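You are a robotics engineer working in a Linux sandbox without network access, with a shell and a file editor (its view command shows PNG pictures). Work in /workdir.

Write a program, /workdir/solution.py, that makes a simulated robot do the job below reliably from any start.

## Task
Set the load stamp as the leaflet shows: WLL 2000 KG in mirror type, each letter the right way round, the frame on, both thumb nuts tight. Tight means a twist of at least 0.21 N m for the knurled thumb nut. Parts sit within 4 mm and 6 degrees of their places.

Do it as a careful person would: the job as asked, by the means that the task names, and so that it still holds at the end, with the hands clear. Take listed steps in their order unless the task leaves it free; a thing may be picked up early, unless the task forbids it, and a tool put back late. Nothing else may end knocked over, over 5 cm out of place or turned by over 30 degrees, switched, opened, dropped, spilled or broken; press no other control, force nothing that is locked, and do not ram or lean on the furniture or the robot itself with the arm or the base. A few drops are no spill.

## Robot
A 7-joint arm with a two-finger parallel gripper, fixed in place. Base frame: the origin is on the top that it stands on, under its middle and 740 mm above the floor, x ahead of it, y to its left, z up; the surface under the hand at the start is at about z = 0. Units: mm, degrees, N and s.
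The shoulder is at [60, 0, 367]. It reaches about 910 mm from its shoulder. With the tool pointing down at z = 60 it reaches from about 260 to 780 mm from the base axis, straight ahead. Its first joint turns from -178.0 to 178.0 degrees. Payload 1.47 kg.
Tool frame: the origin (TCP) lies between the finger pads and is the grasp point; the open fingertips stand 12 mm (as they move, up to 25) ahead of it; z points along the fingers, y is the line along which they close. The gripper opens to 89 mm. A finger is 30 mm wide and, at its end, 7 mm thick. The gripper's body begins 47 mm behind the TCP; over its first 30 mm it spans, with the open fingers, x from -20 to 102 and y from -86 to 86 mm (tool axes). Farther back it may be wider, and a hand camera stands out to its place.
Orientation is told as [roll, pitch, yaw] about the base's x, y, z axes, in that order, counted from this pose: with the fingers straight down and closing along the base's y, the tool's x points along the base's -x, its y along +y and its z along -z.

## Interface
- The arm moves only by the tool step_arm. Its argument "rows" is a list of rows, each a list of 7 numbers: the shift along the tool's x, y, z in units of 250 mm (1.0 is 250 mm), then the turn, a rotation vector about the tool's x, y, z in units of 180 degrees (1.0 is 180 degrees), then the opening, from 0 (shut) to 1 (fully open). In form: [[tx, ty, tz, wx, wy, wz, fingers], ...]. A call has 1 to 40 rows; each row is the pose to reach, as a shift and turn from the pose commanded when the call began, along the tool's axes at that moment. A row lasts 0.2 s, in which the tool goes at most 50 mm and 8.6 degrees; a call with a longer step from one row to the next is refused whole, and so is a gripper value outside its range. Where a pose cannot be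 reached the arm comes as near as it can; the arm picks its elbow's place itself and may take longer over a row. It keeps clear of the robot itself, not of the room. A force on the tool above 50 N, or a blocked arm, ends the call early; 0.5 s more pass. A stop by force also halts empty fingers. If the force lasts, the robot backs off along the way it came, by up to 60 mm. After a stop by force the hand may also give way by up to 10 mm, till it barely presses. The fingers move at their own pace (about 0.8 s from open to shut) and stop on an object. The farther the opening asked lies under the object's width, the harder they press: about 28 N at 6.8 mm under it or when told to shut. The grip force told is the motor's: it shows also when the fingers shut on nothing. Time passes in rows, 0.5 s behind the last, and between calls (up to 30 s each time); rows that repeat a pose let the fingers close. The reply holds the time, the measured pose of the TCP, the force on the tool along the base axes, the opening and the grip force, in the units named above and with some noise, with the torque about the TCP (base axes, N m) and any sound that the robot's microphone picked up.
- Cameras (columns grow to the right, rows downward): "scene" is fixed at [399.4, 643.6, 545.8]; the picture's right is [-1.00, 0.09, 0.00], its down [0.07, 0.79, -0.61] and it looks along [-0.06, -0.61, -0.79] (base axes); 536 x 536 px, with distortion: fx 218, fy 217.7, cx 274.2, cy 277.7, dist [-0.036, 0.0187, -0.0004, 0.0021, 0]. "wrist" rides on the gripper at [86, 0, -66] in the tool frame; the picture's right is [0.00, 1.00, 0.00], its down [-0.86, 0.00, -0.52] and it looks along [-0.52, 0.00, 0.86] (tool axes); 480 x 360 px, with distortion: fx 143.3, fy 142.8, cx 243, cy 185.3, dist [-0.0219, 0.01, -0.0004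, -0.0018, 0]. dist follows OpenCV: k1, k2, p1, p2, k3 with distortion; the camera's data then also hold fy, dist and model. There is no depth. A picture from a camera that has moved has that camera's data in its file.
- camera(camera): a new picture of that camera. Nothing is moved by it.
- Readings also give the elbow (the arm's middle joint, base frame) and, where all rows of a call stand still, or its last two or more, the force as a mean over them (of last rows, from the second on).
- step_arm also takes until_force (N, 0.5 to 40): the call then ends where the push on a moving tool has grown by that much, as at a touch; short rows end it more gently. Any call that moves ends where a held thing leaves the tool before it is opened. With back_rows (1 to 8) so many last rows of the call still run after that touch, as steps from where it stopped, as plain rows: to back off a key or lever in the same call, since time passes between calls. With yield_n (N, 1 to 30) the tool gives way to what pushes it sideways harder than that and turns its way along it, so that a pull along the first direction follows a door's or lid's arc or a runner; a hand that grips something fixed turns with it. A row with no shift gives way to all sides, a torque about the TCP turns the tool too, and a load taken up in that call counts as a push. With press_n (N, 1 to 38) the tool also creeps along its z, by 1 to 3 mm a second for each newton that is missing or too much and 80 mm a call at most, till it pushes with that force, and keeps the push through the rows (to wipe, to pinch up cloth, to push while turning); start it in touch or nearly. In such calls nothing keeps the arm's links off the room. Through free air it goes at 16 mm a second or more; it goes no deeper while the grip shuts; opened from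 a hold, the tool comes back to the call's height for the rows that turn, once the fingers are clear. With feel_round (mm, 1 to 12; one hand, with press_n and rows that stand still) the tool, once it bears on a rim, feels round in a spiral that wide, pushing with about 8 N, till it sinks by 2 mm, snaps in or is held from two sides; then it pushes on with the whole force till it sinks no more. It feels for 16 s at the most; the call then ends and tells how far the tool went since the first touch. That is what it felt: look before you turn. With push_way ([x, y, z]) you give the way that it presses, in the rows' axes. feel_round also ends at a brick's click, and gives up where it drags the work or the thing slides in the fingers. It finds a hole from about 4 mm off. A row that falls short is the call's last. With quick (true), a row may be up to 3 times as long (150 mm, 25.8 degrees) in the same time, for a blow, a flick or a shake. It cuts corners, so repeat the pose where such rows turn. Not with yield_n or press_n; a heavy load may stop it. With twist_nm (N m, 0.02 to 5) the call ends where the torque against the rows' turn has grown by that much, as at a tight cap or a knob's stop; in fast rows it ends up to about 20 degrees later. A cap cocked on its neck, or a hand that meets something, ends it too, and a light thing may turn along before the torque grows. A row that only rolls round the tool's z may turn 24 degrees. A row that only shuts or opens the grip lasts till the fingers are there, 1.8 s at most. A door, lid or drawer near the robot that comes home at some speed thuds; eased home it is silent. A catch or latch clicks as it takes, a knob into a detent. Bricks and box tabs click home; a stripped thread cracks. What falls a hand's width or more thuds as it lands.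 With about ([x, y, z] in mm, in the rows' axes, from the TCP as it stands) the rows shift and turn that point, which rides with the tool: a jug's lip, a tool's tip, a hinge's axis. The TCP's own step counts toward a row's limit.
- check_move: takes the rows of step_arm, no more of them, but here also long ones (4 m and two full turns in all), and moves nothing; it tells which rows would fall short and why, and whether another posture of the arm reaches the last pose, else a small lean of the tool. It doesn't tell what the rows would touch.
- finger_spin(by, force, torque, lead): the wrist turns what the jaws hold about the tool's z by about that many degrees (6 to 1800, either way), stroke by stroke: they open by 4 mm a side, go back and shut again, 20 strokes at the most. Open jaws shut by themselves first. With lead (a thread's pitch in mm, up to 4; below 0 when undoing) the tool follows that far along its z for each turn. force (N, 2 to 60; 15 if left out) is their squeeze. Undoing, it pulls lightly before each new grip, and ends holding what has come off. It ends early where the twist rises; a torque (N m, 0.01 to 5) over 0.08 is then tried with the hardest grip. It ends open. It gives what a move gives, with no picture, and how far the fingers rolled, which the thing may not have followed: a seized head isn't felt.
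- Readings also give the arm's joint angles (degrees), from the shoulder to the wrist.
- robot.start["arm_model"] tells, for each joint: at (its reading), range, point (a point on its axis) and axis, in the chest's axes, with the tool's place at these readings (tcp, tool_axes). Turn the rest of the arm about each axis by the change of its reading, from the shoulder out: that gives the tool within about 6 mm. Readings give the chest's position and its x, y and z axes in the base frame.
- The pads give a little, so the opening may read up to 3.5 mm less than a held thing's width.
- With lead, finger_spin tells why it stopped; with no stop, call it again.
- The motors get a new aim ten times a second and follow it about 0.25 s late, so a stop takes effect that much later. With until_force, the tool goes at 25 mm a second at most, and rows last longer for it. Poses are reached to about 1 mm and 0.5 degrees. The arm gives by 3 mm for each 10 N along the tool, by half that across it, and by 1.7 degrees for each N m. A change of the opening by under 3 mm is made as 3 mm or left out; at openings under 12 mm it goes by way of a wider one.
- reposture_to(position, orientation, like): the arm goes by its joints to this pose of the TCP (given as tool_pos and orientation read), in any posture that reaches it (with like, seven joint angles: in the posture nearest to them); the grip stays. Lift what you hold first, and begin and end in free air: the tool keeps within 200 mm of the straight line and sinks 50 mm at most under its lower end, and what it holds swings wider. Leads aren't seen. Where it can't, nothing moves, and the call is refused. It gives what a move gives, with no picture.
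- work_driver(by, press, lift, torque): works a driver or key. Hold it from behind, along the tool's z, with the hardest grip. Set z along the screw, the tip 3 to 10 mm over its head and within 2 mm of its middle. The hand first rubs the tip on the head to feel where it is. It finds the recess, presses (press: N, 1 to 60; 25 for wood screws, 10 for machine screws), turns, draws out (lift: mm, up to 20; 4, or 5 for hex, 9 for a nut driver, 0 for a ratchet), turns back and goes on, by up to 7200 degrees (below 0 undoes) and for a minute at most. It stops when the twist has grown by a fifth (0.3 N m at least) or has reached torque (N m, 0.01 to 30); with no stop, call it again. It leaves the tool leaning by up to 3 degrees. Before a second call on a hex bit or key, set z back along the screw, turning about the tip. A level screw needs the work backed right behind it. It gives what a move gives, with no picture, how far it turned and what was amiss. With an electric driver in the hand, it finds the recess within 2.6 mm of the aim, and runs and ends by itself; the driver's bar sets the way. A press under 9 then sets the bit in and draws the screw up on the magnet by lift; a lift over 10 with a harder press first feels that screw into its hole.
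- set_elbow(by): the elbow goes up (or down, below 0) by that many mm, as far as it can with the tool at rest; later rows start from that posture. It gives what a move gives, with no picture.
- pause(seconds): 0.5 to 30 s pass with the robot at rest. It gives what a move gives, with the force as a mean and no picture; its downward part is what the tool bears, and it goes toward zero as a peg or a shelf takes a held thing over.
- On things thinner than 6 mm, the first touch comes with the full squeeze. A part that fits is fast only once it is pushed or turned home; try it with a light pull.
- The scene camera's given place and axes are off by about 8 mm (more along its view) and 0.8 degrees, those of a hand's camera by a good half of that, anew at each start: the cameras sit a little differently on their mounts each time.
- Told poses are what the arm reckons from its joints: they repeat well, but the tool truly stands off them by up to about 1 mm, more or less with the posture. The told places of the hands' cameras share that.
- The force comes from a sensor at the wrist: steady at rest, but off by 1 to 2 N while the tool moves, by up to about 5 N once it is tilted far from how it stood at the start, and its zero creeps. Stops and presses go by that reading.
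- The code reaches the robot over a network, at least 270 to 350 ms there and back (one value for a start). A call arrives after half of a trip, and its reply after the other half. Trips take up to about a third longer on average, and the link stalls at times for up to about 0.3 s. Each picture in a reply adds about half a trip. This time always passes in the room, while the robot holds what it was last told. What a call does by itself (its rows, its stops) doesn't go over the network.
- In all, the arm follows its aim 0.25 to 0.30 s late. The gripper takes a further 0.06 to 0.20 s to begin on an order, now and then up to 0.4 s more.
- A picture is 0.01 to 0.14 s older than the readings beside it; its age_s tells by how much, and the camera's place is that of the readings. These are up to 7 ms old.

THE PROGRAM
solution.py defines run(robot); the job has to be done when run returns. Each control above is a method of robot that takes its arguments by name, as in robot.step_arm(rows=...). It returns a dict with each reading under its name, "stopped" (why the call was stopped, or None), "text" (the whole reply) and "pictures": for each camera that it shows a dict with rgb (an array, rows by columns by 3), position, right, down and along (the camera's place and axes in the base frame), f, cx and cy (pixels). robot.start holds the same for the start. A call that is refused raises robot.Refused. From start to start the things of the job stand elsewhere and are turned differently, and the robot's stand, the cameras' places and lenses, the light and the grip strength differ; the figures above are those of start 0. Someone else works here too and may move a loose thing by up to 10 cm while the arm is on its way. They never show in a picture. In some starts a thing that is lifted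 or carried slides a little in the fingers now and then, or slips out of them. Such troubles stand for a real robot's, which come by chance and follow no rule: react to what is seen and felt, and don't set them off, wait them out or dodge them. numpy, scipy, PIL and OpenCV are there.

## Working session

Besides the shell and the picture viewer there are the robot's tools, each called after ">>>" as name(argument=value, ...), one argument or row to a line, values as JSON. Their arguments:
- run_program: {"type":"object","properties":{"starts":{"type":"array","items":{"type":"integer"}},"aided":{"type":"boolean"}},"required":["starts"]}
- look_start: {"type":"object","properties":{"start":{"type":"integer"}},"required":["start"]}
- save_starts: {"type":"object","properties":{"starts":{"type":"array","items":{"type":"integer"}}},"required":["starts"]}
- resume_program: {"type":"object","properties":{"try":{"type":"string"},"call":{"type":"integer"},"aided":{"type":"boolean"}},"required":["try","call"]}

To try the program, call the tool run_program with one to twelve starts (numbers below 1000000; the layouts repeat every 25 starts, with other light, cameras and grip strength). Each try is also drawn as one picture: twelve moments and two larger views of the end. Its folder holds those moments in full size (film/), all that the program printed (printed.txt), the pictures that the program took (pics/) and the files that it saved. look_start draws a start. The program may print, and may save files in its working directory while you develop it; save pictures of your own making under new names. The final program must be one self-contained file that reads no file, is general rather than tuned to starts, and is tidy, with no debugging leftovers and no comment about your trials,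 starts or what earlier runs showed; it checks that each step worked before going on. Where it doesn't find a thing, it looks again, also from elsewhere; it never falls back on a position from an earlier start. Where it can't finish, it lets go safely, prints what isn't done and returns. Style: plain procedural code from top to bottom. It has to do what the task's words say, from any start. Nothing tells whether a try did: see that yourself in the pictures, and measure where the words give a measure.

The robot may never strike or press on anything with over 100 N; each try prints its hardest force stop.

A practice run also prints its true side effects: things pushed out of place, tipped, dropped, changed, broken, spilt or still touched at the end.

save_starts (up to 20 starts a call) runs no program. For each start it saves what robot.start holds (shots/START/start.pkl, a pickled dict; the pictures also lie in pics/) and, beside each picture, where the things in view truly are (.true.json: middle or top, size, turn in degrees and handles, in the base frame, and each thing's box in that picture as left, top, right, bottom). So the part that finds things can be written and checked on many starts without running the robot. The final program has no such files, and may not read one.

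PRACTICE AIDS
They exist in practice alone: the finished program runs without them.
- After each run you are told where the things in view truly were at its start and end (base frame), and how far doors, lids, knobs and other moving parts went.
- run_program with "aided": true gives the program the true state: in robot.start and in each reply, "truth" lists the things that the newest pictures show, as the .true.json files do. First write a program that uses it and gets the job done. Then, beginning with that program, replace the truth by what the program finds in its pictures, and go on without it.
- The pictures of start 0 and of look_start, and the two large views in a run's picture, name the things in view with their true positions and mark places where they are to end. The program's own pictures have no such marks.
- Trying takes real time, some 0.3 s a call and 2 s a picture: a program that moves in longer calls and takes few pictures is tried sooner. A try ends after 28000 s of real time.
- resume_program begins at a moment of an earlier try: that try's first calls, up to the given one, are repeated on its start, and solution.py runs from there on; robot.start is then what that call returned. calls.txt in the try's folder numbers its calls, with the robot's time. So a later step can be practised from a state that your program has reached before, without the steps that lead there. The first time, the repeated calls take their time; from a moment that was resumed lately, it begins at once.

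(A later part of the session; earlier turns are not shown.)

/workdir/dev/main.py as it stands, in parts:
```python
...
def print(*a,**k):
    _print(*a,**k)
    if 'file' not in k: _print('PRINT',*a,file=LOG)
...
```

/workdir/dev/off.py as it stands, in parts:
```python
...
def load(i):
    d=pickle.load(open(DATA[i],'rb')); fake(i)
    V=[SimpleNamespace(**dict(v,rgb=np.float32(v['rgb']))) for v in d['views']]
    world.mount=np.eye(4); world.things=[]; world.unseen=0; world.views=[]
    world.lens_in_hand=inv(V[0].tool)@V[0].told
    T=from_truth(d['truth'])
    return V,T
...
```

View /workdir/runs/035_start750/film.png

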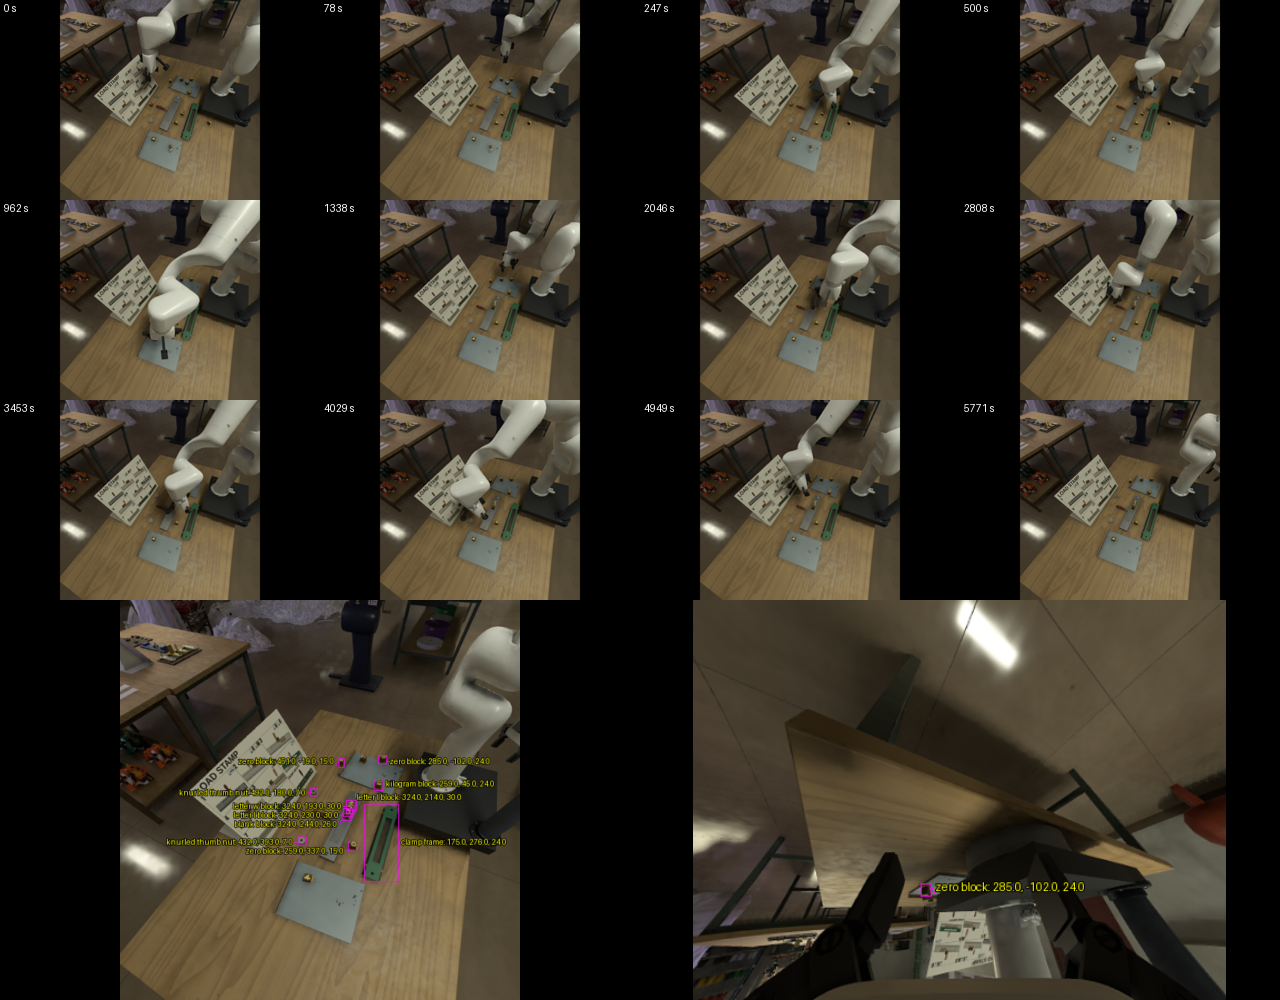

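```bash
cd /workdir; ls src dev; wc -l src/*; ls runs/035_start750/pics | wc -l; sed -n 1,12p runs/035_start750/calls.txt
```

```text
dev:
aid.py
base.py
cam.py
chaos.json
chaos.py
collect.py
dims1.py
e1.py
e2.py
e3.py
e4.py
log.py
main.py
off.py
resume.txt
t1.py
truth.py

src:
10_head.py
20_arm.py
30_look.py
40_large.py
45_edges.py
50_small.py
60_plan.py
70_survey.py
75_hands.py
80_job.py
  233 src/10_head.py
  249 src/20_arm.py
   82 src/30_look.py
   62 src/40_large.py
  137 src/45_edges.py
  197 src/50_small.py
  230 src/60_plan.py
  153 src/70_survey.py
  175 src/75_hands.py
  410 src/80_job.py
 1928 total
1800
1 1.3 s step_arm
2 3.7 s reposture_to
3 4.0 s camera
4 7.3 s reposture_to
5 7.6 s camera
6 10.5 s reposture_to
7 10.8 s camera
8 13.7 s reposture_to
9 14.0 s camera
10 16.1 s reposture_to
11 16.4 s camera
12 19.3 s reposture_to
```

```bash
cd /workdir; python3 -c "
import glob,json
for f in sorted(glob.glob('runs/035_start750/pics/*_wrist.json'),key=lambda f:int(f.split('/')[-1].split('_')[0]))[:175]:
    d=json.load(open(f)); n=int(f.split('/')[-1].split('_')[0])
    if n>150: print(n,[round(x) for x in d['position']],[round(x,2) for x in d['along']], end=' | ')
"; echo; awk '$1>270 && $1<400' runs/035_start750/calls.txt | awk '{printf "%s:%s:%s ", $1,$2,substr($4,1,4)}'
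```

```text
151 [302, 230, 127] [-0.64, -0.44, -0.63] | 153 [229, 390, 128] [-0.11, -0.76, -0.64] | 157 [228, 286, 127] [0.58, 0.49, -0.65] | 162 [319, 336, 128] [-0.61, -0.47, -0.64] | 164 [-18, 257, 156] [0.26, 0.44, -0.86] | 170 [104, 303, 155] [-0.52, 0.0, -0.85] | 175 [29, 315, 156] [0.52, 0.0, -0.86] | 178 [220, 555, 136] [0.52, 0.0, -0.86] | 182 [202, 453, 136] [0.45, -0.26, -0.86] | 186 [299, 488, 135] [-0.26, -0.45, -0.86] | 188 [318, 550, 136] [-0.26, -0.45, -0.86] | 193 [318, 446, 136] [-0.45, 0.26, -0.85] | 197 [409, 498, 136] [-0.26, 0.45, -0.85] | 202 [397, 441, 128] [-0.16, -0.73, -0.66] | 206 [409, 338, 127] [0.71, 0.19, -0.68] | 210 [492, 400, 127] [-0.45, -0.63, -0.64] | 212 [504, 336, 126] [-0.47, -0.61, -0.64] | 218 [429, 266, 127] [0.47, 0.6, -0.64] | 222 [528, 236, 126] [-0.75, -0.12, -0.65] | 224 [499, 239, 127] [-0.68, -0.38, -0.63] | 229 [437, 157, 126] [0.51, 0.55, -0.66] | 233 [540, 144, 126] [-0.71, 0.18, -0.68] | 236 [372, -106, 187] [-0.38, 0.35, -0.86] | 243 [323, 123, 183] [0.0, 0.52, -0.86] | 255 [323, 143, 177] [0.01, 0.51, -0.86] | 258 [482, 192, 178] [0.06, 0.52, -0.86] | 272 [253, 161, 230] [0.52, 0.0, -0.86] | 274 [393, 160, 230] [0.26, -0.44, -0.86] | 276 [394, 301, 230] [0.26, -0.45, -0.86] | 278 [255, 301, 230] [0.26, -0.45, -0.86] | 280 [176, 245, 156] [0.52, 0.0, -0.86] | 282 [195, 117, 156] [0.52, 0.0, -0.86] | 287 [282, 196, 127] [-0.2, -0.7, -0.69] | 291 [256, 341, 178] [-0.07, -0.51, -0.86] | 299 [323, 144, 183] [0.0, 0.52, -0.86] | 311 [324, 158, 177] [0.0, 0.52, -0.86] | 314 [336, 212, 155] [-0.66, -0.08, -0.75] | 330 [441, 256, 127] [-0.66, -0.4, -0.63] | 334 [361, 190, 127] [0.74, 0.14, -0.65] | 339 [458, 154, 126] [-0.76, -0.1, -0.64] | 344 [420, 342, 98] [-0.0, -0.95, -0.33] | 366 [494, 178, 127] [-0.51, -0.55, -0.66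] | 370 [423, 104, 127] [0.77, 0.07, -0.64] | 375 [524, 78, 127] [-0.78, -0.04, -0.63] | 381 [405, 77, 178] [0.45, 0.26, -0.86] | 390 [324, 333, 183] [-0.01, -0.52, -0.86] | 402 [324, 347, 178] [-0.0, -0.51, -0.86] | 405 [296, 566, 188] [-0.35, -0.38, -0.86] | 411 [323, 173, 183] [0.0, 0.52, -0.86] | 425 [133, 360, 123] [-0.5, -0.72, -0.48] | 436 [123, 315, 230] [-0.52, 0.0, -0.86] | 439 [-17, 316, 230] [0.52, -0.0, -0.86] | 441 [152, 309, 155] [0.45, 0.26, -0.85] | 445 [199, 202, 127] [0.6, 0.48, -0.65] | 449 [265, 283, 127] [-0.41, -0.66, -0.63] | 452 [135, 640, 250] [-0.0, -0.52, -0.86] | 454 [304, 640, 251] [-0.26, -0.45, -0.86] | 456 [475, 639, 251] [-0.26, -0.45, -0.86] | 458 [474, 394, 250] [-0.26, -0.45, -0.86] | 460 [305, 395, 250] [0.0, -0.52, -0.86] | 462 [135, 395, 250] [0.26, -0.45, -0.86] | 464 [304, 145, 250] [0.26, -0.45, -0.86] | 466 [472, 144, 250] [0.0, -0.52, -0.86] | 468 [472, -102, 251] [-0.45, -0.25, -0.86] | 470 [301, -100, 250] [-0.0, -0.52, -0.86] | 472 [200, 260, 134] [0.51, -0.0, -0.86] | 477 [155, 166, 134] [-0.0, 0.52, -0.86] | 482 [258, 174, 134] [-0.26, 0.45, -0.86] | 487 [172, 303, 134] [0.16, -0.7, -0.69] | 492 [173, 198, 134] [0.52, 0.0, -0.86] | 496 [262, 252, 134] [-0.42, -0.65, -0.63] | 498 [324, 360, 190] [-0.26, -0.45, -0.86] | 500 [323, 180, 190] [0.26, -0.45, -0.86] | 502 [76, 580, 250] [0.45, -0.26, -0.85] | 505 [243, 580, 250] [0.26, -0.44, -0.86] | 507 [413, 580, 249] [0.0, -0.52, -0.86] | 509 [414, 334, 251] [-0.26, -0.45, -0.85] | 511 [244, 334, 250] [-0.0, -0.52, -0.86] | 513 [74, 336, 250] [0.45, -0.26, -0.86] | 515 [243, 85, 250] [0.52, -0.0, -0.86] | 517 [413, 84, 250] [0.26, -0.45, -0.86] | 519 [412, -160, 250] [-0.26, -0.45, -0.86] | 521 [242, -159, 250] [-0.0, -0.52, -0.86] | 525 [72, -159, 250] [-0.28, -0.13, -0.95]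 | 527 [321, -56, 136] [0.26, -0.45, -0.86] | 531 [226, -100, 136] [0.26, -0.45, -0.86] | 535 [312, -159, 135] [-0.45, -0.26, -0.86] | 540 [418, -42, 136] [0.0, -0.52, -0.86] | 544 [315, -37, 136] [0.26, -0.45, -0.85] | 549 [362, -130, 136] [-0.51, 0.56, -0.66] | 554 [274, 102, 136] [0.45, -0.26, -0.86] | 558 [198, 32, 136] [0.26, -0.45, -0.85] | 562 [298, 1, 136] [0.26, 0.45, -0.86] | 567 [461, 45, 127] [-0.71, -0.29, -0.64] | 571 [391, -32, 127] [0.71, -0.28, -0.64] | 575 [493, -54, 127] [-0.78, 0.03, -0.63] | 577 [517, 228, 126] [-0.68, -0.37, -0.63] | 581 [429, 174, 127] [0.5, 0.56, -0.66] | 585 [521, 125, 126] [-0.71, 0.19, -0.68] | 589 [416, 447, 127] [-0.42, -0.65, -0.63] | 594 [390, 348, 127] [0.7, 0.2, -0.68] | 598 [490, 377, 127] [-0.64, -0.43, -0.63] | 600 [210, 375, 127] [-0.1, -0.76, -0.64] | 604 [245, 277, 126] [0.59, 0.48, -0.65] | 608 [312, 357, 126] [-0.41, -0.66, -0.63] | 612 [337, 560, 136] [-0.45, -0.26, -0.86] | 616 [303, 462, 135] [-0.26, 0.45, -0.85] | 620 [405, 481, 136] [-0.26, 0.45, -0.86] | 627 [-151, -353, 127] [0.39, 0.68, -0.63] | 632 [-136, -248, 128] [-0.69, -0.22, -0.69] | 636 [-233, -288, 127] [0.64, 0.44, -0.63] | 642 [123, 315, 230] [0.45, -0.26, -0.86] | 644 [-17, 315, 231] [0.52, 0.0, -0.86] | 646 [135, 640, 250] [0.26, -0.45, -0.86] | 648 [305, 639, 250] [0.0, -0.52, -0.86] | 650 [476, 638, 250] [-0.26, -0.44, -0.86] | 652 [474, 393, 250] [-0.45, -0.26, -0.86] | 654 [306, 394, 250] [-0.26, -0.44, -0.86] | 656 [135, 396, 250] [-0.0, -0.52, -0.86] | 658 [303, 145, 250] [0.26, -0.45, -0.86] | 660 [473, 144, 250] [0.0, -0.52, -0.86] | 662 [471, -101, 250] [-0.45, -0.26, -0.86] | 664 [301, -100, 250] [0.0, -0.52, -0.86] | 666 [324, 360, 190] [0.26, -0.45, -0.86] | 669 [324, 181, 190] [0.26, -0.45, -0.86] | 671 [75, 582, 250] [0.45, -0.26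, -0.86] | 673 [244, 580, 250] [0.26, -0.45, -0.85] | 675 [415, 580, 250] [-0.0, -0.52, -0.86] | 677 [414, 334, 250] [-0.26, -0.45, -0.86] | 679 [244, 336, 250] [0.0, -0.52, -0.85] | 681 [74, 336, 250] [0.45, -0.26, -0.85] | 683 [243, 86, 250] [0.52, -0.0, -0.86] | 685 [414, 85, 250] [0.26, -0.45, -0.86] | 
271:543.7:step 272:546.7:repo 273:547.0:came 274:549.8:step 275:551.9:step 276:553.7:step 277:555.3:step 278:556.5:repo 279:558.4:repo 280:559.5:repo 281:560.6:step 282:563.0:step 283:566.2:step 284:567.9:step 285:569.4:step 286:571.4:step 287:573.0:repo 288:573.3:came 289:574.6:repo 290:578.4:repo 291:579.8:repo 292:580.1:came 293:581.6:repo 294:585.7:repo 295:586.9:repo 296:587.2:came 297:592.1:step 298:593.4:repo 299:595.4:repo 300:596.5:repo 301:596.8:came 302:599.6:step 303:601.6:step 304:603.5:step 305:604.9:step 306:606.5:repo 307:608.7:repo 308:610.6:repo 309:612.3:repo 310:614.7:repo 311:615.8:step 312:618.3:step 313:621.6:step 314:623.4:step 315:625.2:step 316:627.2:step 317:629.0:repo 318:631.1:repo 319:633.3:repo 320:634.6:repo 321:634.9:came 322:636.5:repo 323:639.8:repo 324:641.5:repo 325:641.8:came 326:643.9:repo 327:646.6:repo 328:649.3:repo 329:650.6:repo 330:650.9:came 331:655.8:step 332:657.0:repo 333:661.0:repo 334:662.1:repo 335:662.4:came 336:665.6:step 337:667.6:step 338:669.5:step 339:670.9:step 340:672.1:repo 341:675.2:repo 342:678.2:repo 343:679.5:repo 344:679.8:came 345:682.6:step 346:685.6:step 347:687.3:step 348:688.5:step 349:690.5:step 350:691.8:repo 351:694.0:step 352:697.9:step 353:699.4:step 354:701.6:step 355:701.9:came 356:704.2:step 357:706.6:repo 358:706.9:came 359:709.6:step 360:711.7:step 361:713.5:step 362:715.2:step 363:718.4:repo 364:718.7:came 365:721.5:step 366:724.8:step 367:726.6:step 368:727.8:step 369:730.1:step 370:731.4:repo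 371:733.7:step 372:737.5:step 373:739.1:step 374:741.4:step 375:745.1:step 376:748.5:repo 377:748.8:came 378:751.7:step 379:753.9:step 380:756.0:step 381:757.8:step 382:759.5:step 383:760.8:paus 384:762.1:step 385:764.1:step 386:766.9:repo 387:767.2:came 388:770.3:repo 389:773.1:repo 390:773.4:came 391:775.7:repo 392:776.0:came 393:777.4:repo 394:779.2:repo 395:780.8:repo 396:781.1:came 397:783.1:repo 398:786.4:repo 399:787.7:repo 
```

```bash
cd /workdir && cat src/10_head.py src/20_arm.py
```

```text
"""Sets the load stamp: WLL 2000 KG in mirror type, the frame on, both thumb nuts tight.

Units are mm, degrees and N. A pose is a 4 x 4 matrix in the base frame. A thing is a dict with its
kind and its pose. The holder's x runs along its pocket towards the W and its y along its handle.
A block's x runs along the line, its y towards the letter's head and its z from foot to face.
A nut's z runs from its hub to its knurled head. Blocks and nuts together are called parts.
"""
import contextlib
import functools
import itertools
from types import SimpleNamespace

import cv2
import numpy as np
from scipy.ndimage import gaussian_filter1d
from scipy.optimize import least_squares
from scipy.spatial.transform import Rotation

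X, Y, Z = np.eye(3)

# The line, in the order in which the leaflet sets it, the blocks that stay out of it, and the sizes of the parts.
LINE = ["W", "L", "L", "blank", "2", "0", "0", "0", "KG"]
SPARES = ["4", "T"]
WIDTH = {"W": 26, "L": 16, "blank": 12, "2": 18, "0": 19, "KG": 32, "4": 20, "T": 22}
FLANGE, FLANGE_TOP, BODY, BODY_TOP, FACE, BLANK_TOP = 30, 7, 22, 28.5, 30.5, 22
HOLDER_TOP, POCKET_FLOOR, POCKET_END, STUD_AT, STUD_TOP, STUD_WIDTH = 22.3, 15, 89, 129, 44, 8
FRAME_WIDTH, FRAME_THICK, RAIL, FRAME_SEAT, REST_TOP = 46, 5, 11.15, 23, 21
NUT_WIDTH, NUT_HEIGHT, HUB_WIDTH, HUB_HEIGHT, NUT_PITCH, THREAD_TOP, NUT_SEAT = 28, 13, 16, 4, 1.25, 35.3, 28
TIGHT = 0.21  # N m
BOARD_TOP = 9
GAP = 16  # how far short of its place a block is let into the pocket
KINDS = {"block": tuple(WIDTH), "nut": ("nut",)}
SYMMETRIC = ("0", "blank", "nut", "frame")
LARGE = ("board", "holder", "rest", "frame")

# The hand: its opening, and how far the fingertips stand ahead of the TCP at each opening.
WIDE, FINGER_WIDTH = 88.8, 30
TIP_AHEAD = ([0, 12, 22, 30, 46, 55, 70, WIDE], [25.0, 25.4, 25.2, 25.0, 23.6, 22.1, 18.5, 12.5])
DOWN = np.diag([-1.0, 1.0, -1.0, 1.0])

arm = SimpleNamespace()
world = SimpleNamespace()


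class Trouble(Exception):
    """A step did not work out."""


# ---------------------------------------------------------------- geometry

def shift(*v):
    pose = np.eye(4)
    pose[:3, 3] = np.hstack(v)
    return pose


def turn(axis, degrees):
    pose = np.eye(4)
    pose[:3, :3] = Rotation.from_rotvec(np.asarray(axis, float) * degrees, degrees=True).as_matrix()
    return pose


def flat(x, y, yaw, z=0.0):
    return shift(x, y, z) @ turn(Z, yaw)


def inv(pose):
    return np.linalg.inv(pose)


def at(pose):
    return pose[..., :3, 3]


def apply(pose, points):
    return np.asarray(points, float) @ np.swapaxes(pose[..., :3, :3], -1, -2) + pose[..., None, :3, 3]


def rotvec(pose):
    return Rotation.from_matrix(pose[..., :3, :3]).as_rotvec(degrees=True)


def yaw_of(pose):
    return np.degrees(np.arctan2(pose[1, 0], pose[0, 0]))


def lean_of(pose, up=Z):
    """Angle between the pose's z and the given direction."""
    return np.degrees(np.arccos(np.clip(pose[..., :3, 2] @ up, -1, 1)))


def length(v):
    return np.linalg.norm(v, axis=-1)


def unit(v):
    return v / np.maximum(length(v)[..., None], 1e-9)


def tip(opening):
    return np.interp(opening, *TIP_AHEAD)


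# ---------------------------------------------------------------- what takes up room

def spans(*limits):
    """Boxes from rows of (x0, x1, y0, y1, z0, z1): their poses and half sizes."""
    limits = np.array(limits, float).reshape(-1, 3, 2)
    return np.array([shift(middle) for middle in limits.mean(2)]), np.ptp(limits, axis=2) / 2


def joined(*sets):
    return np.concatenate([s[0] for s in sets], -3), np.concatenate([s[1] for s in sets])


def moved(pose, boxes):
    return pose[..., None, :, :] @ boxes[0], boxes[1]


def heights(boxes):
    """The lowest and the highest z of each box."""
    half = (abs(boxes[0][:, 2, :3]) * boxes[1]).sum(1)
    return at(boxes[0])[:, 2] - half, at(boxes[0])[:, 2] + half


def octagon(width, low, high):
    """Boxes that nearly fill an upright cylinder."""
    strip = spans((-0.462 * width, 0.462 * width, -0.191 * width, 0.191 * width, low, high))
    return joined(*[moved(turn(Z, angle), strip) for angle in (0, 45, 90, 135)])


def top_of(kind):
    return {"blank": BLANK_TOP, "nut": NUT_HEIGHT, "frame": FRAME_THICK}.get(kind, FACE)


def leaflet_sheet():
    """The pose of the leaflet's leaning sheet, whose z runs up from the middle of its foot."""
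    return shift(0, -96, 3) @ turn(X, -28)


@functools.lru_cache(None)
def shape(kind):
    """The boxes that a thing fills, in its own frame."""
    if kind in WIDTH:
        w = WIDTH[kind] / 2
        return spans((-w, w, -BODY / 2, BODY / 2, FLANGE_TOP, top_of(kind)),
                     (-w, w, -FLANGE / 2, FLANGE / 2, 0, FLANGE_TOP))
    if kind == "nut":
        return octagon(NUT_WIDTH + 2, 0, NUT_HEIGHT)
    if kind == "leaflet":
        sheet = moved(leaflet_sheet(), spans((-212, 212, -5, 4, -3, 45), (-212, 212, -9, 5, 45, 303)))
        return joined(sheet, spans((-212, 212, -30, 98, 0, 130), (-212, 212, 0, 70, 130, 210)))
    return spans(*{
        "holder": [(-150, 150, -28, 28, 0, HOLDER_TOP), (-5, 5, 28, 56, 8, 19), (-13, 13, 54, 128, 0, 28),
                   (-133, -125, -4, 4, 0, STUD_TOP), (125, 133, -4, 4, 0, STUD_TOP)],
        "frame": [(-146, 146, -FRAME_WIDTH / 2, FRAME_WIDTH / 2, 0, FRAME_THICK)],
        "rest": [(-135, 135, -30, 30, 0, 7), (-116, -100, -30, 30, 0, REST_TOP), (100, 116, -30, 30, 0, REST_TOP)],
        "board": [(-85, 85, -120, 120, 0, BOARD_TOP), (-85, 85, 111, 120, 0, 21)],
        "table": [(-2000, 2000, -2000, 2000, -500, 0)],
        "stand": [(-139, 139, -122, 222, 70, 101), (-112, 112, -46, 46, 0, 70), (-46, 46, -112, 112, 0, 70),
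                  (-92, 92, -92, 92, 0, 70), (-160, -60, 115, 215, 100, 1200), (-5, 125, -65, 65, 100, 300)],
    }[kind])


def fingers(opening):
    y, z = opening / 2, tip(opening)
    return spans((-15.5, 15.5, y, y + 8, z - 6, z), (-15.5, 15.5, -y - 8, -y, z - 6, z),
                 (-16, 16, y, y + 13, z - 40, z - 6), (-16, 16, -y - 13, -y, z - 40, z - 6))


def palm(opening):
    """The hand behind the fingers: links, body, camera, bracket and wrist."""
    y, z = opening / 2, tip(opening)
    return spans((-18, 18, -y - 22, y + 22, -60, z - 38), (-18, 18, -50 - 0.82 * y, 50 + 0.82 * y, -100, -47),
                 (-30, 30, -52, 52, -140, -47), (66, 108, -18, 18, -92, -52), (30, 80, -8, 8, -125, -70),
                 (-48, 48, -30, 30, -140, -76), (-42, 42, -52, 52, -290, -140))


def sort_of(kind):
    return "block" if kind in WIDTH else kind


def known(*kinds):
    return [thing for thing in world.things if thing["kind"] in kinds]


def forget(thing):
    """Drops a thing from what is known, and keeps its last place as the first to search."""
    world.things = [other for other in world.things if other is not thing]
    world.line = [block for block in world.line if block is not thing]
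    world.last_seen = at(thing["pose"])


def tall_boxes():
    return joined(shape("stand"), *[moved(leaflet["pose"], shape("leaflet")) for leaflet in known("leaflet")])


def obstacles(without=(), floor=None):
    """The boxes of everything known. The table counts as high as anything on it that may be unseen."""
    things = [t for t in world.things if not any(t is other for other in without)]
    table = moved(shift(0, 0, world.unseen if floor is None else floor), shape("table"))
    return joined(table, shape("stand"), *[moved(t["pose"], shape(t["kind"])) for t in things])


def clearance(boxes, others, enough=30.0):
    """For each set of boxes, its least gap to the other boxes, by separating axes."""
    poses, halves = boxes[0].reshape(-1, len(boxes[1]), 4, 4), boxes[1]
    middles = np.einsum("bji,nabj->nabi", others[0][:, :3, :3], at(poses)[:, :, None] - at(others[0]))
    rough = length(np.maximum(abs(middles) - others[1], 0)) - length(halves)[:, None]
    n, a, b = np.nonzero(rough < enough)
    if not len(n):
        return np.full(len(poses), enough)
    own = np.swapaxes(others[0][b, :3, :3], 1, 2) @ poses[n, a, :3, :3]
    edges = np.swapaxes(own, 1, 2)
    crossed = np.cross(np.eye(3)[None, :, None], edges[:, None]).reshape(-1, 9, 3)
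    axes = np.concatenate([np.broadcast_to(np.eye(3), edges.shape), edges, unit(crossed)], 1)
    gaps = (abs(axes @ middles[n, a, b, :, None]) - abs(axes) @ others[1][b, :, None]
            - abs(axes @ own) @ halves[a, :, None])[..., 0]
    gaps[:, 6:][length(crossed) < 1e-4] = -np.inf
    least = np.full(len(poses), enough)
    np.minimum.at(least, n, gaps.max(1))
    return least


def hidden(points, eyes, boxes):
    """Whether the boxes stand between each point and the eye that looks at it."""
    back, half = inv(boxes[0]), boxes[1][:, None] - 0.1
    starts = apply(back, np.reshape(points, (-1, 3)))
    ways = apply(back, np.broadcast_to(eyes, np.shape(points)).reshape(-1, 3)) - starts + 1e-9
    one, other = (-half - starts) / ways, (half - starts) / ways
    enter, leave = np.minimum(one, other).max(2), np.maximum(one, other).min(2)
    return (np.maximum(enter, 0) < np.minimum(leave, 1)).any(0).reshape(np.shape(points)[:-1])

# ---------------------------------------------------------------- the arm's joints

def learn_arm(robot):
    """Takes the model of the arm and its first readings from the start."""
    start, model = robot.start, robot.start["arm_model"]
    chest = shift(start["chest position"])
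    chest[:3, :3] = np.transpose(start["chest axes"])
    arm.robot, arm.held, arm.opening, arm.failed = robot, None, WIDE, []
    arm.zero, arm.limits = np.array(model["at"]), np.array(model["range"])
    arm.axes = unit(np.array(model["axis"]) @ chest[:3, :3].T)
    arm.points = apply(chest, model["point"])
    arm.tool = chest @ shift(model["tcp"])
    arm.tool[:3, :3] = Rotation.from_matrix(chest[:3, :3] @ np.transpose(model["tool_axes"])).as_matrix()
    note(start, True)


def forward(joints):
    """For rows of joint angles: the tool's poses, the joints' axes and points on them."""
    angles = np.radians(joints - arm.zero)[..., None, None]
    rot, pos = np.tile(np.eye(3), (len(joints), 1, 1)), np.zeros((len(joints), 3))
    axes, points = [], []
    for j in range(7):
        cross = np.cross(np.eye(3), arm.axes[j])
        axes.append(rot @ arm.axes[j])
        points.append(rot @ arm.points[j] + pos)
        rot = rot @ (np.eye(3) + np.sin(angles[:, j]) * cross + (1 - np.cos(angles[:, j])) * (cross @ cross))
        pos = points[-1] - rot @ arm.points[j]
    poses = np.tile(np.eye(4), (len(joints), 1, 1))
    poses[:, :3, :3], poses[:, :3, 3] = rot, pos
    return poses @ arm.tool, np.stack(axes, 1), np.stack(points, 1)


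def pose_at(joints):
    return forward(joints[None])[0][0]


def jacobian(joints):
    """For rows of joint angles: the tool's poses, and how each joint shifts (in units of 300 mm) and turns the tool."""
    poses, axes, points = forward(joints)
    return poses, np.concatenate([np.cross(axes, at(poses)[:, None] - points) / 300, axes], 2)


def agility(joints):
    """How well the tool can move in its worst direction; 0 in a singular posture."""
    return np.linalg.svd(jacobian(joints)[1], compute_uv=False)[:, -1]


def solve_joints(goals, joints, rounds=30, settle=0.0):
    """Works rows of joint angles towards the goals; also tells which rows got there."""
    low, high = arm.limits[:, 0] + 7, arm.limits[:, 1] - 7
    low[3], high[3] = 36, arm.limits[3, 1] - 0.5
    joints = np.clip(joints, low, high)
    for k in range(rounds + 1):
        poses, jac = jacobian(joints)
        miss = np.hstack([(at(goals) - at(poses)) / 300, np.radians(rotvec(goals @ inv(poses)))])
        if k == rounds:
            return joints, length(miss) < 0.002
        wish = -np.radians(joints) * [0, 0, 1, 0, 0.1, 0, 0.1] * (settle if k < rounds - 8 else 0)
        miss = miss * np.minimum(1, 0.5 / (length(miss)[:, None] + 1e-9)) - np.einsum("nj,njk->nk", wish, jac)
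        jac = jac * np.where((joints <= low) | (joints >= high), 0.2, 1)[..., None]
        step = np.linalg.solve(np.swapaxes(jac, 1, 2) @ jac + 2e-4 * np.eye(6), miss[..., None])
        step = (jac @ step)[..., 0] + wish
        joints = np.clip(joints + np.degrees(np.clip(step, -0.5, 0.5)), low, high)


def limb(start, way, reach, radius):
    """For rows of starting points and directions, a box round a straight piece of the arm."""
    side = unit(np.cross(way, [0.02, 0.01, 1]))
    poses = np.tile(np.eye(4), (len(start), 1, 1, 1))
    poses[:, 0, :3] = np.stack([side, np.cross(way, side), way, start + way * reach / 2], 2)
    return poses, np.array([[radius, radius, reach / 2]])


def arm_room(joints, others):
    """How far the wrist, forearm and elbow keep from the other boxes in each posture."""
    _, axes, points = forward(joints)
    forearm = limb(points[:, 4] + 42 * axes[:, 4], -axes[:, 4], 380, 50)
    elbow = limb(points[:, 3] - 90 * axes[:, 3], axes[:, 3], 180, 70)
    return clearance(joined(forearm, elbow), others)


def postures(goals, others):
    """The easiest clear posture for each tool pose, and its awkwardness (infinite if there is none)."""
    goals = np.array(goals).reshape(-1, 4, 4)
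    if not len(goals):
        return np.zeros((0, 7)), np.zeros(0)
    wrists = at(goals) - 200 * goals[:, :3, 2] - arm.points[0]
    seeds = np.array([[0, 20, 0, 120, 0, 30, 0], [-40, 30, 50, 130, -60, 40, 0], [40, 30, -50, 130, 60, 40, 0],
                      [0, 20, 0, 140, 0, -40, 0], [0, 30, 0, 130, 100, 50, 0], [0, 30, 0, 130, -100, 50, 0],
                      [-20, 20, 30, 150, 145, -15, 0], [20, 20, -30, 150, -145, -15, 0]], float)
    joints = np.repeat(seeds[None], len(goals), 0)
    joints[..., 0] += np.degrees(np.arctan2(wrists[:, 1], wrists[:, 0]))[:, None]
    joints, goals = joints.reshape(-1, 7), np.repeat(goals, len(seeds), 0)
    rest = inv(forward(joints)[0]) @ goals
    joints[:, 6] = np.degrees(np.arctan2(rest[:, 1, 0] - rest[:, 0, 1], rest[:, 0, 0] + rest[:, 1, 1]))
    joints, good = solve_joints(goals, joints, settle=0.2)
    cost = (joints / [1e3, 1e3, 50, 1e3, 90, 1e3, 250]) ** 2
    cost = cost.sum(1) + np.clip(2 - abs(joints[..., None] - arm.limits).min((1, 2)) / 10, 0, 2)
    cost += np.clip(3 - joints[:, 3] / 20, 0, 2) + sum(3 * (abs(joints - bad).max(1) < 25) for bad in arm.failed)
    higher = solve_joints(shift(0, 0, 18) @ goals, joints, 3)[0]
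    cost += 150 * np.clip(0.085 - np.minimum(agility(joints), agility(higher)), 0, 1)
    good[good] = arm_room(joints[good], others) > 8
    cost = np.where(good, cost, np.inf).reshape(-1, len(seeds))
    return joints.reshape(-1, len(seeds), 7)[np.arange(len(cost)), cost.argmin(1)], cost.min(1)


# ---------------------------------------------------------------- moving

def note(reply, anew=False):
    """Takes in the readings of a reply, and keeps the pose that is commanded in step with them."""
    arm.reply = reply
    arm.joints = np.array(reply["joint angles"], float)
    arm.pose = shift(reply["tool_pos"])
    arm.pose[:3, :3] = Rotation.from_euler("xyz", reply["orientation"], degrees=True).as_matrix()
    arm.pose = arm.pose @ DOWN
    arm.force = np.array(reply.get("mean force", reply["wrist_force"]), float)
    if anew:
        arm.aim = arm.pose.copy()
    if arm.held:
        arm.held["pose"] = arm.pose @ inv(arm.hold)
    return reply


def check_hold():
    if arm.held and abs(arm.reply["opening"] - arm.width) > 4:
        raise Trouble(f"the {arm.held['kind']} has slipped in the fingers")


def rows_to(poses, pace, spin=8.0):
    """Rows that lead through the poses in steps of at most pace mm and spin degrees."""
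    rows, last = [], arm.aim
    for pose in poses:
        way, swing = at(pose) - at(last), rotvec(pose @ inv(last))
        count = int(max(1, np.ceil(length(way) / pace), np.ceil(length(swing) / spin)))
        for part in np.arange(1, count + 1) / count:
            step = turn(swing, part) @ last
            step[:3, 3] = at(last) + part * way
            step = inv(arm.aim) @ step
            rows.append([*(at(step) / 250).tolist(), *(rotvec(step) / 180).tolist(), arm.opening / WIDE])
        last = pose
    return rows


def move(*poses, pace=30.0, spin=8.0, rest=0, **how):
    """Moves the tool in straight lines through the poses; tells whether a touch or twist, if asked for, ended it."""
    rows = rows_to(poses, pace, spin)
    if len(rows) + rest > 40:
        rows = rows_to(poses, pace * len(rows) / (39 - rest - len(poses)), 8.0)
    reply = arm.robot.step_arm(rows=rows + rows[-1:] * rest, **how)
    arm.aim = poses[-1].copy()
    miss = length(at(arm.aim) - reply["tool_pos"])
    note(reply, bool(reply["stopped"]) or miss > 1.4)
    check_hold()
    if (reply["stopped"] and not how) or (miss > 6 and not reply["stopped"] and "press_n" not in how):
        raise Trouble(f"a move ended early ({reply['stopped']})")
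    return bool(reply["stopped"])


def touch(goal, force, expected, pace=2.0):
    """Moves slowly towards a pose till something resists, and tries again if that is farther off than expected."""
    for _ in range(2):
        if not move(goal, pace=pace, until_force=force) or length(at(goal) - at(arm.pose)) < expected:
            break
    return length(at(goal) - at(arm.pose))


def grip(opening):
    """Sets the fingers' opening; tells where they stopped."""
    arm.opening = float(np.clip(opening, 0, WIDE))
    move(arm.aim, rest=2)
    return arm.reply["opening"]


def load_boxes():
    """The hand and what it holds, in the tool's frame."""
    width = arm.reply["opening"]
    boxes = joined(fingers(width), palm(width))
    return joined(boxes, moved(inv(arm.hold), shape(arm.held["kind"]))) if arm.held else boxes


def way_is_clear(stations, others, margin):
    """Whether the joints can run straight through these postures with room to spare."""
    joints = np.vstack([np.linspace(a, b, int(abs(b - a).max() / 2.5) + 2) for a, b in zip(stations, stations[1:])])
    poses = forward(joints)[0]
    room = np.minimum(clearance(moved(poses, load_boxes()), others), arm_room(joints, others))
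    from_ends = np.minimum(abs(joints - joints[0]).max(1) / 2 + room[0], abs(joints - joints[-1]).max(1) / 2 + room[-1])
    return bool(room[-1] > 0 and (room >= np.minimum(margin, from_ends - 3)).all())


def hops(first, last):
    """Splits a run of the joints into pieces along which the tool keeps near a straight line."""
    path = at(forward(np.linspace(first, last, 9))[0])
    bulge = length(path - np.linspace(path[0], path[-1], 9)).max()
    if bulge < 130 and path[:, 2].min() > min(path[0, 2], path[-1, 2]) - 30 and abs(last - first).max() < 170:
        return [last]
    return hops(first, (first + last) / 2) + hops((first + last) / 2, last)


def way_to(joints):
    """The postures along the lowest clear way to the given one; None if there is no such way."""
    others = obstacles([arm.held])
    for margin, tuck, up in itertools.product((22, 6), (0, 0.35, 0.7, 1), (0, 40, 100, 180, 280)):
        ends = np.array([arm.joints, joints])
        if up:
            ends = solve_joints(shift(0, 0, up) @ forward(ends)[0], ends, 12)[0]
        tucked = ends + tuck * ([0, -15, 0, 115, 0, 80, 0] - ends) * [0, 1, 1, 1, 1, 1, 0]
        stations = [arm.joints, ends[0], tucked[0], tucked[1], ends[1], joints]
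        stations = [a for a, b in zip(stations, stations[1:]) if abs(a - b).max() > 0.01] + [joints]
        if len(stations) == 1 or way_is_clear(stations, others, margin):
            return [stop for a, b in zip(stations, stations[1:]) for stop in hops(a, b)] or [joints]
    return None


def swing_to(pose, joints, halvings=3):
    """Takes the arm by its joints to a pose, in shorter hops if a long one is refused; tells whether it got there."""
    angles = Rotation.from_matrix((pose @ DOWN)[:3, :3]).as_euler("xyz", degrees=True)
    try:
        reply = arm.robot.reposture_to(position=at(pose).tolist(), orientation=angles.tolist(), like=joints.tolist())
    except arm.robot.Refused:
        half = (arm.joints + joints) / 2
        return halvings and swing_to(pose_at(half), half, halvings - 1) and swing_to(pose, joints, halvings - 1)
    note(reply, True)
    check_hold()
    if arm.reply["stopped"] or length(at(arm.pose) - at(pose)) > 8:
        arm.failed.append(joints)
        raise Trouble(f"a move ended early ({arm.reply['stopped']})")
    return True


def try_travel(goal, joints):
    """Takes the tool through free air to a pose, in a posture like the given one; tells whether it got there."""
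    (joints,), (reached,) = solve_joints(goal[None], joints[None], 15)
    stops = way_to(joints) if reached else None
    if stops and all(swing_to(goal if stop is stops[-1] else pose_at(stop), stop) for stop in stops):
        return True
    arm.failed.append(joints)
    return False


def travel(goal, joints=None):
    """Takes the tool through free air to a pose, in the given posture or another, or else from farther out."""
    outward = unit((at(goal) - arm.points[0]) * [1, 1, 0])
    for attempt, out in enumerate((0, 0, 0, 25, 50)):
        station = shift(out * outward) @ goal
        if attempt or joints is None:
            joints = postures(station, obstacles([arm.held]))[0][0]
        if try_travel(station, joints):
            return out and move(goal, pace=10)
    raise Trouble("no clear way leads to a pose")
```

```bash
cd /workdir && python3 -c "
import glob,cv2,numpy as np
ns=[170,175,425,436,439,441,462,513,642]
ims=[]
for n in ns:
    im=cv2.imread(f'runs/035_start750/pics/{n:03d}_wrist.png'); im=cv2.resize(im,None,fx=4/3,fy=4/3); im=(255*(im/255.)**0.7).astype(np.uint8); cv2.putText(im,str(n),(5,20),0,0.7,(0,255,255),2); ims.append(im)
cv2.imwrite('/tmp/a750.png',np.vstack([np.hstack(ims[i:i+3]) for i in range(0,9,3)]))
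"; awk '$1>415 && $1<445' runs/035_start750/calls.txt | awk '{printf "%s:%s:%s ", $1,$2,substr($4,1,4)}'
```

```text
416:840.3:came 417:842.2:repo 418:842.5:came 419:845.2:repo 420:845.5:came 421:850.7:repo 422:851.0:came 423:852.8:repo 424:856.8:repo 425:860.7:repo 426:862.3:repo 427:862.6:came 428:865.3:repo 429:867.1:repo 430:868.6:repo 431:869.0:came 432:900.7:repo 433:903.6:repo 434:906.5:repo 435:907.9:repo 436:908.2:came 437:909.7:repo 438:912.3:repo 439:913.6:repo 440:913.9:came 441:915.5:repo 442:919.1:repo 443:920.3:repo 444:920.6:came 
```

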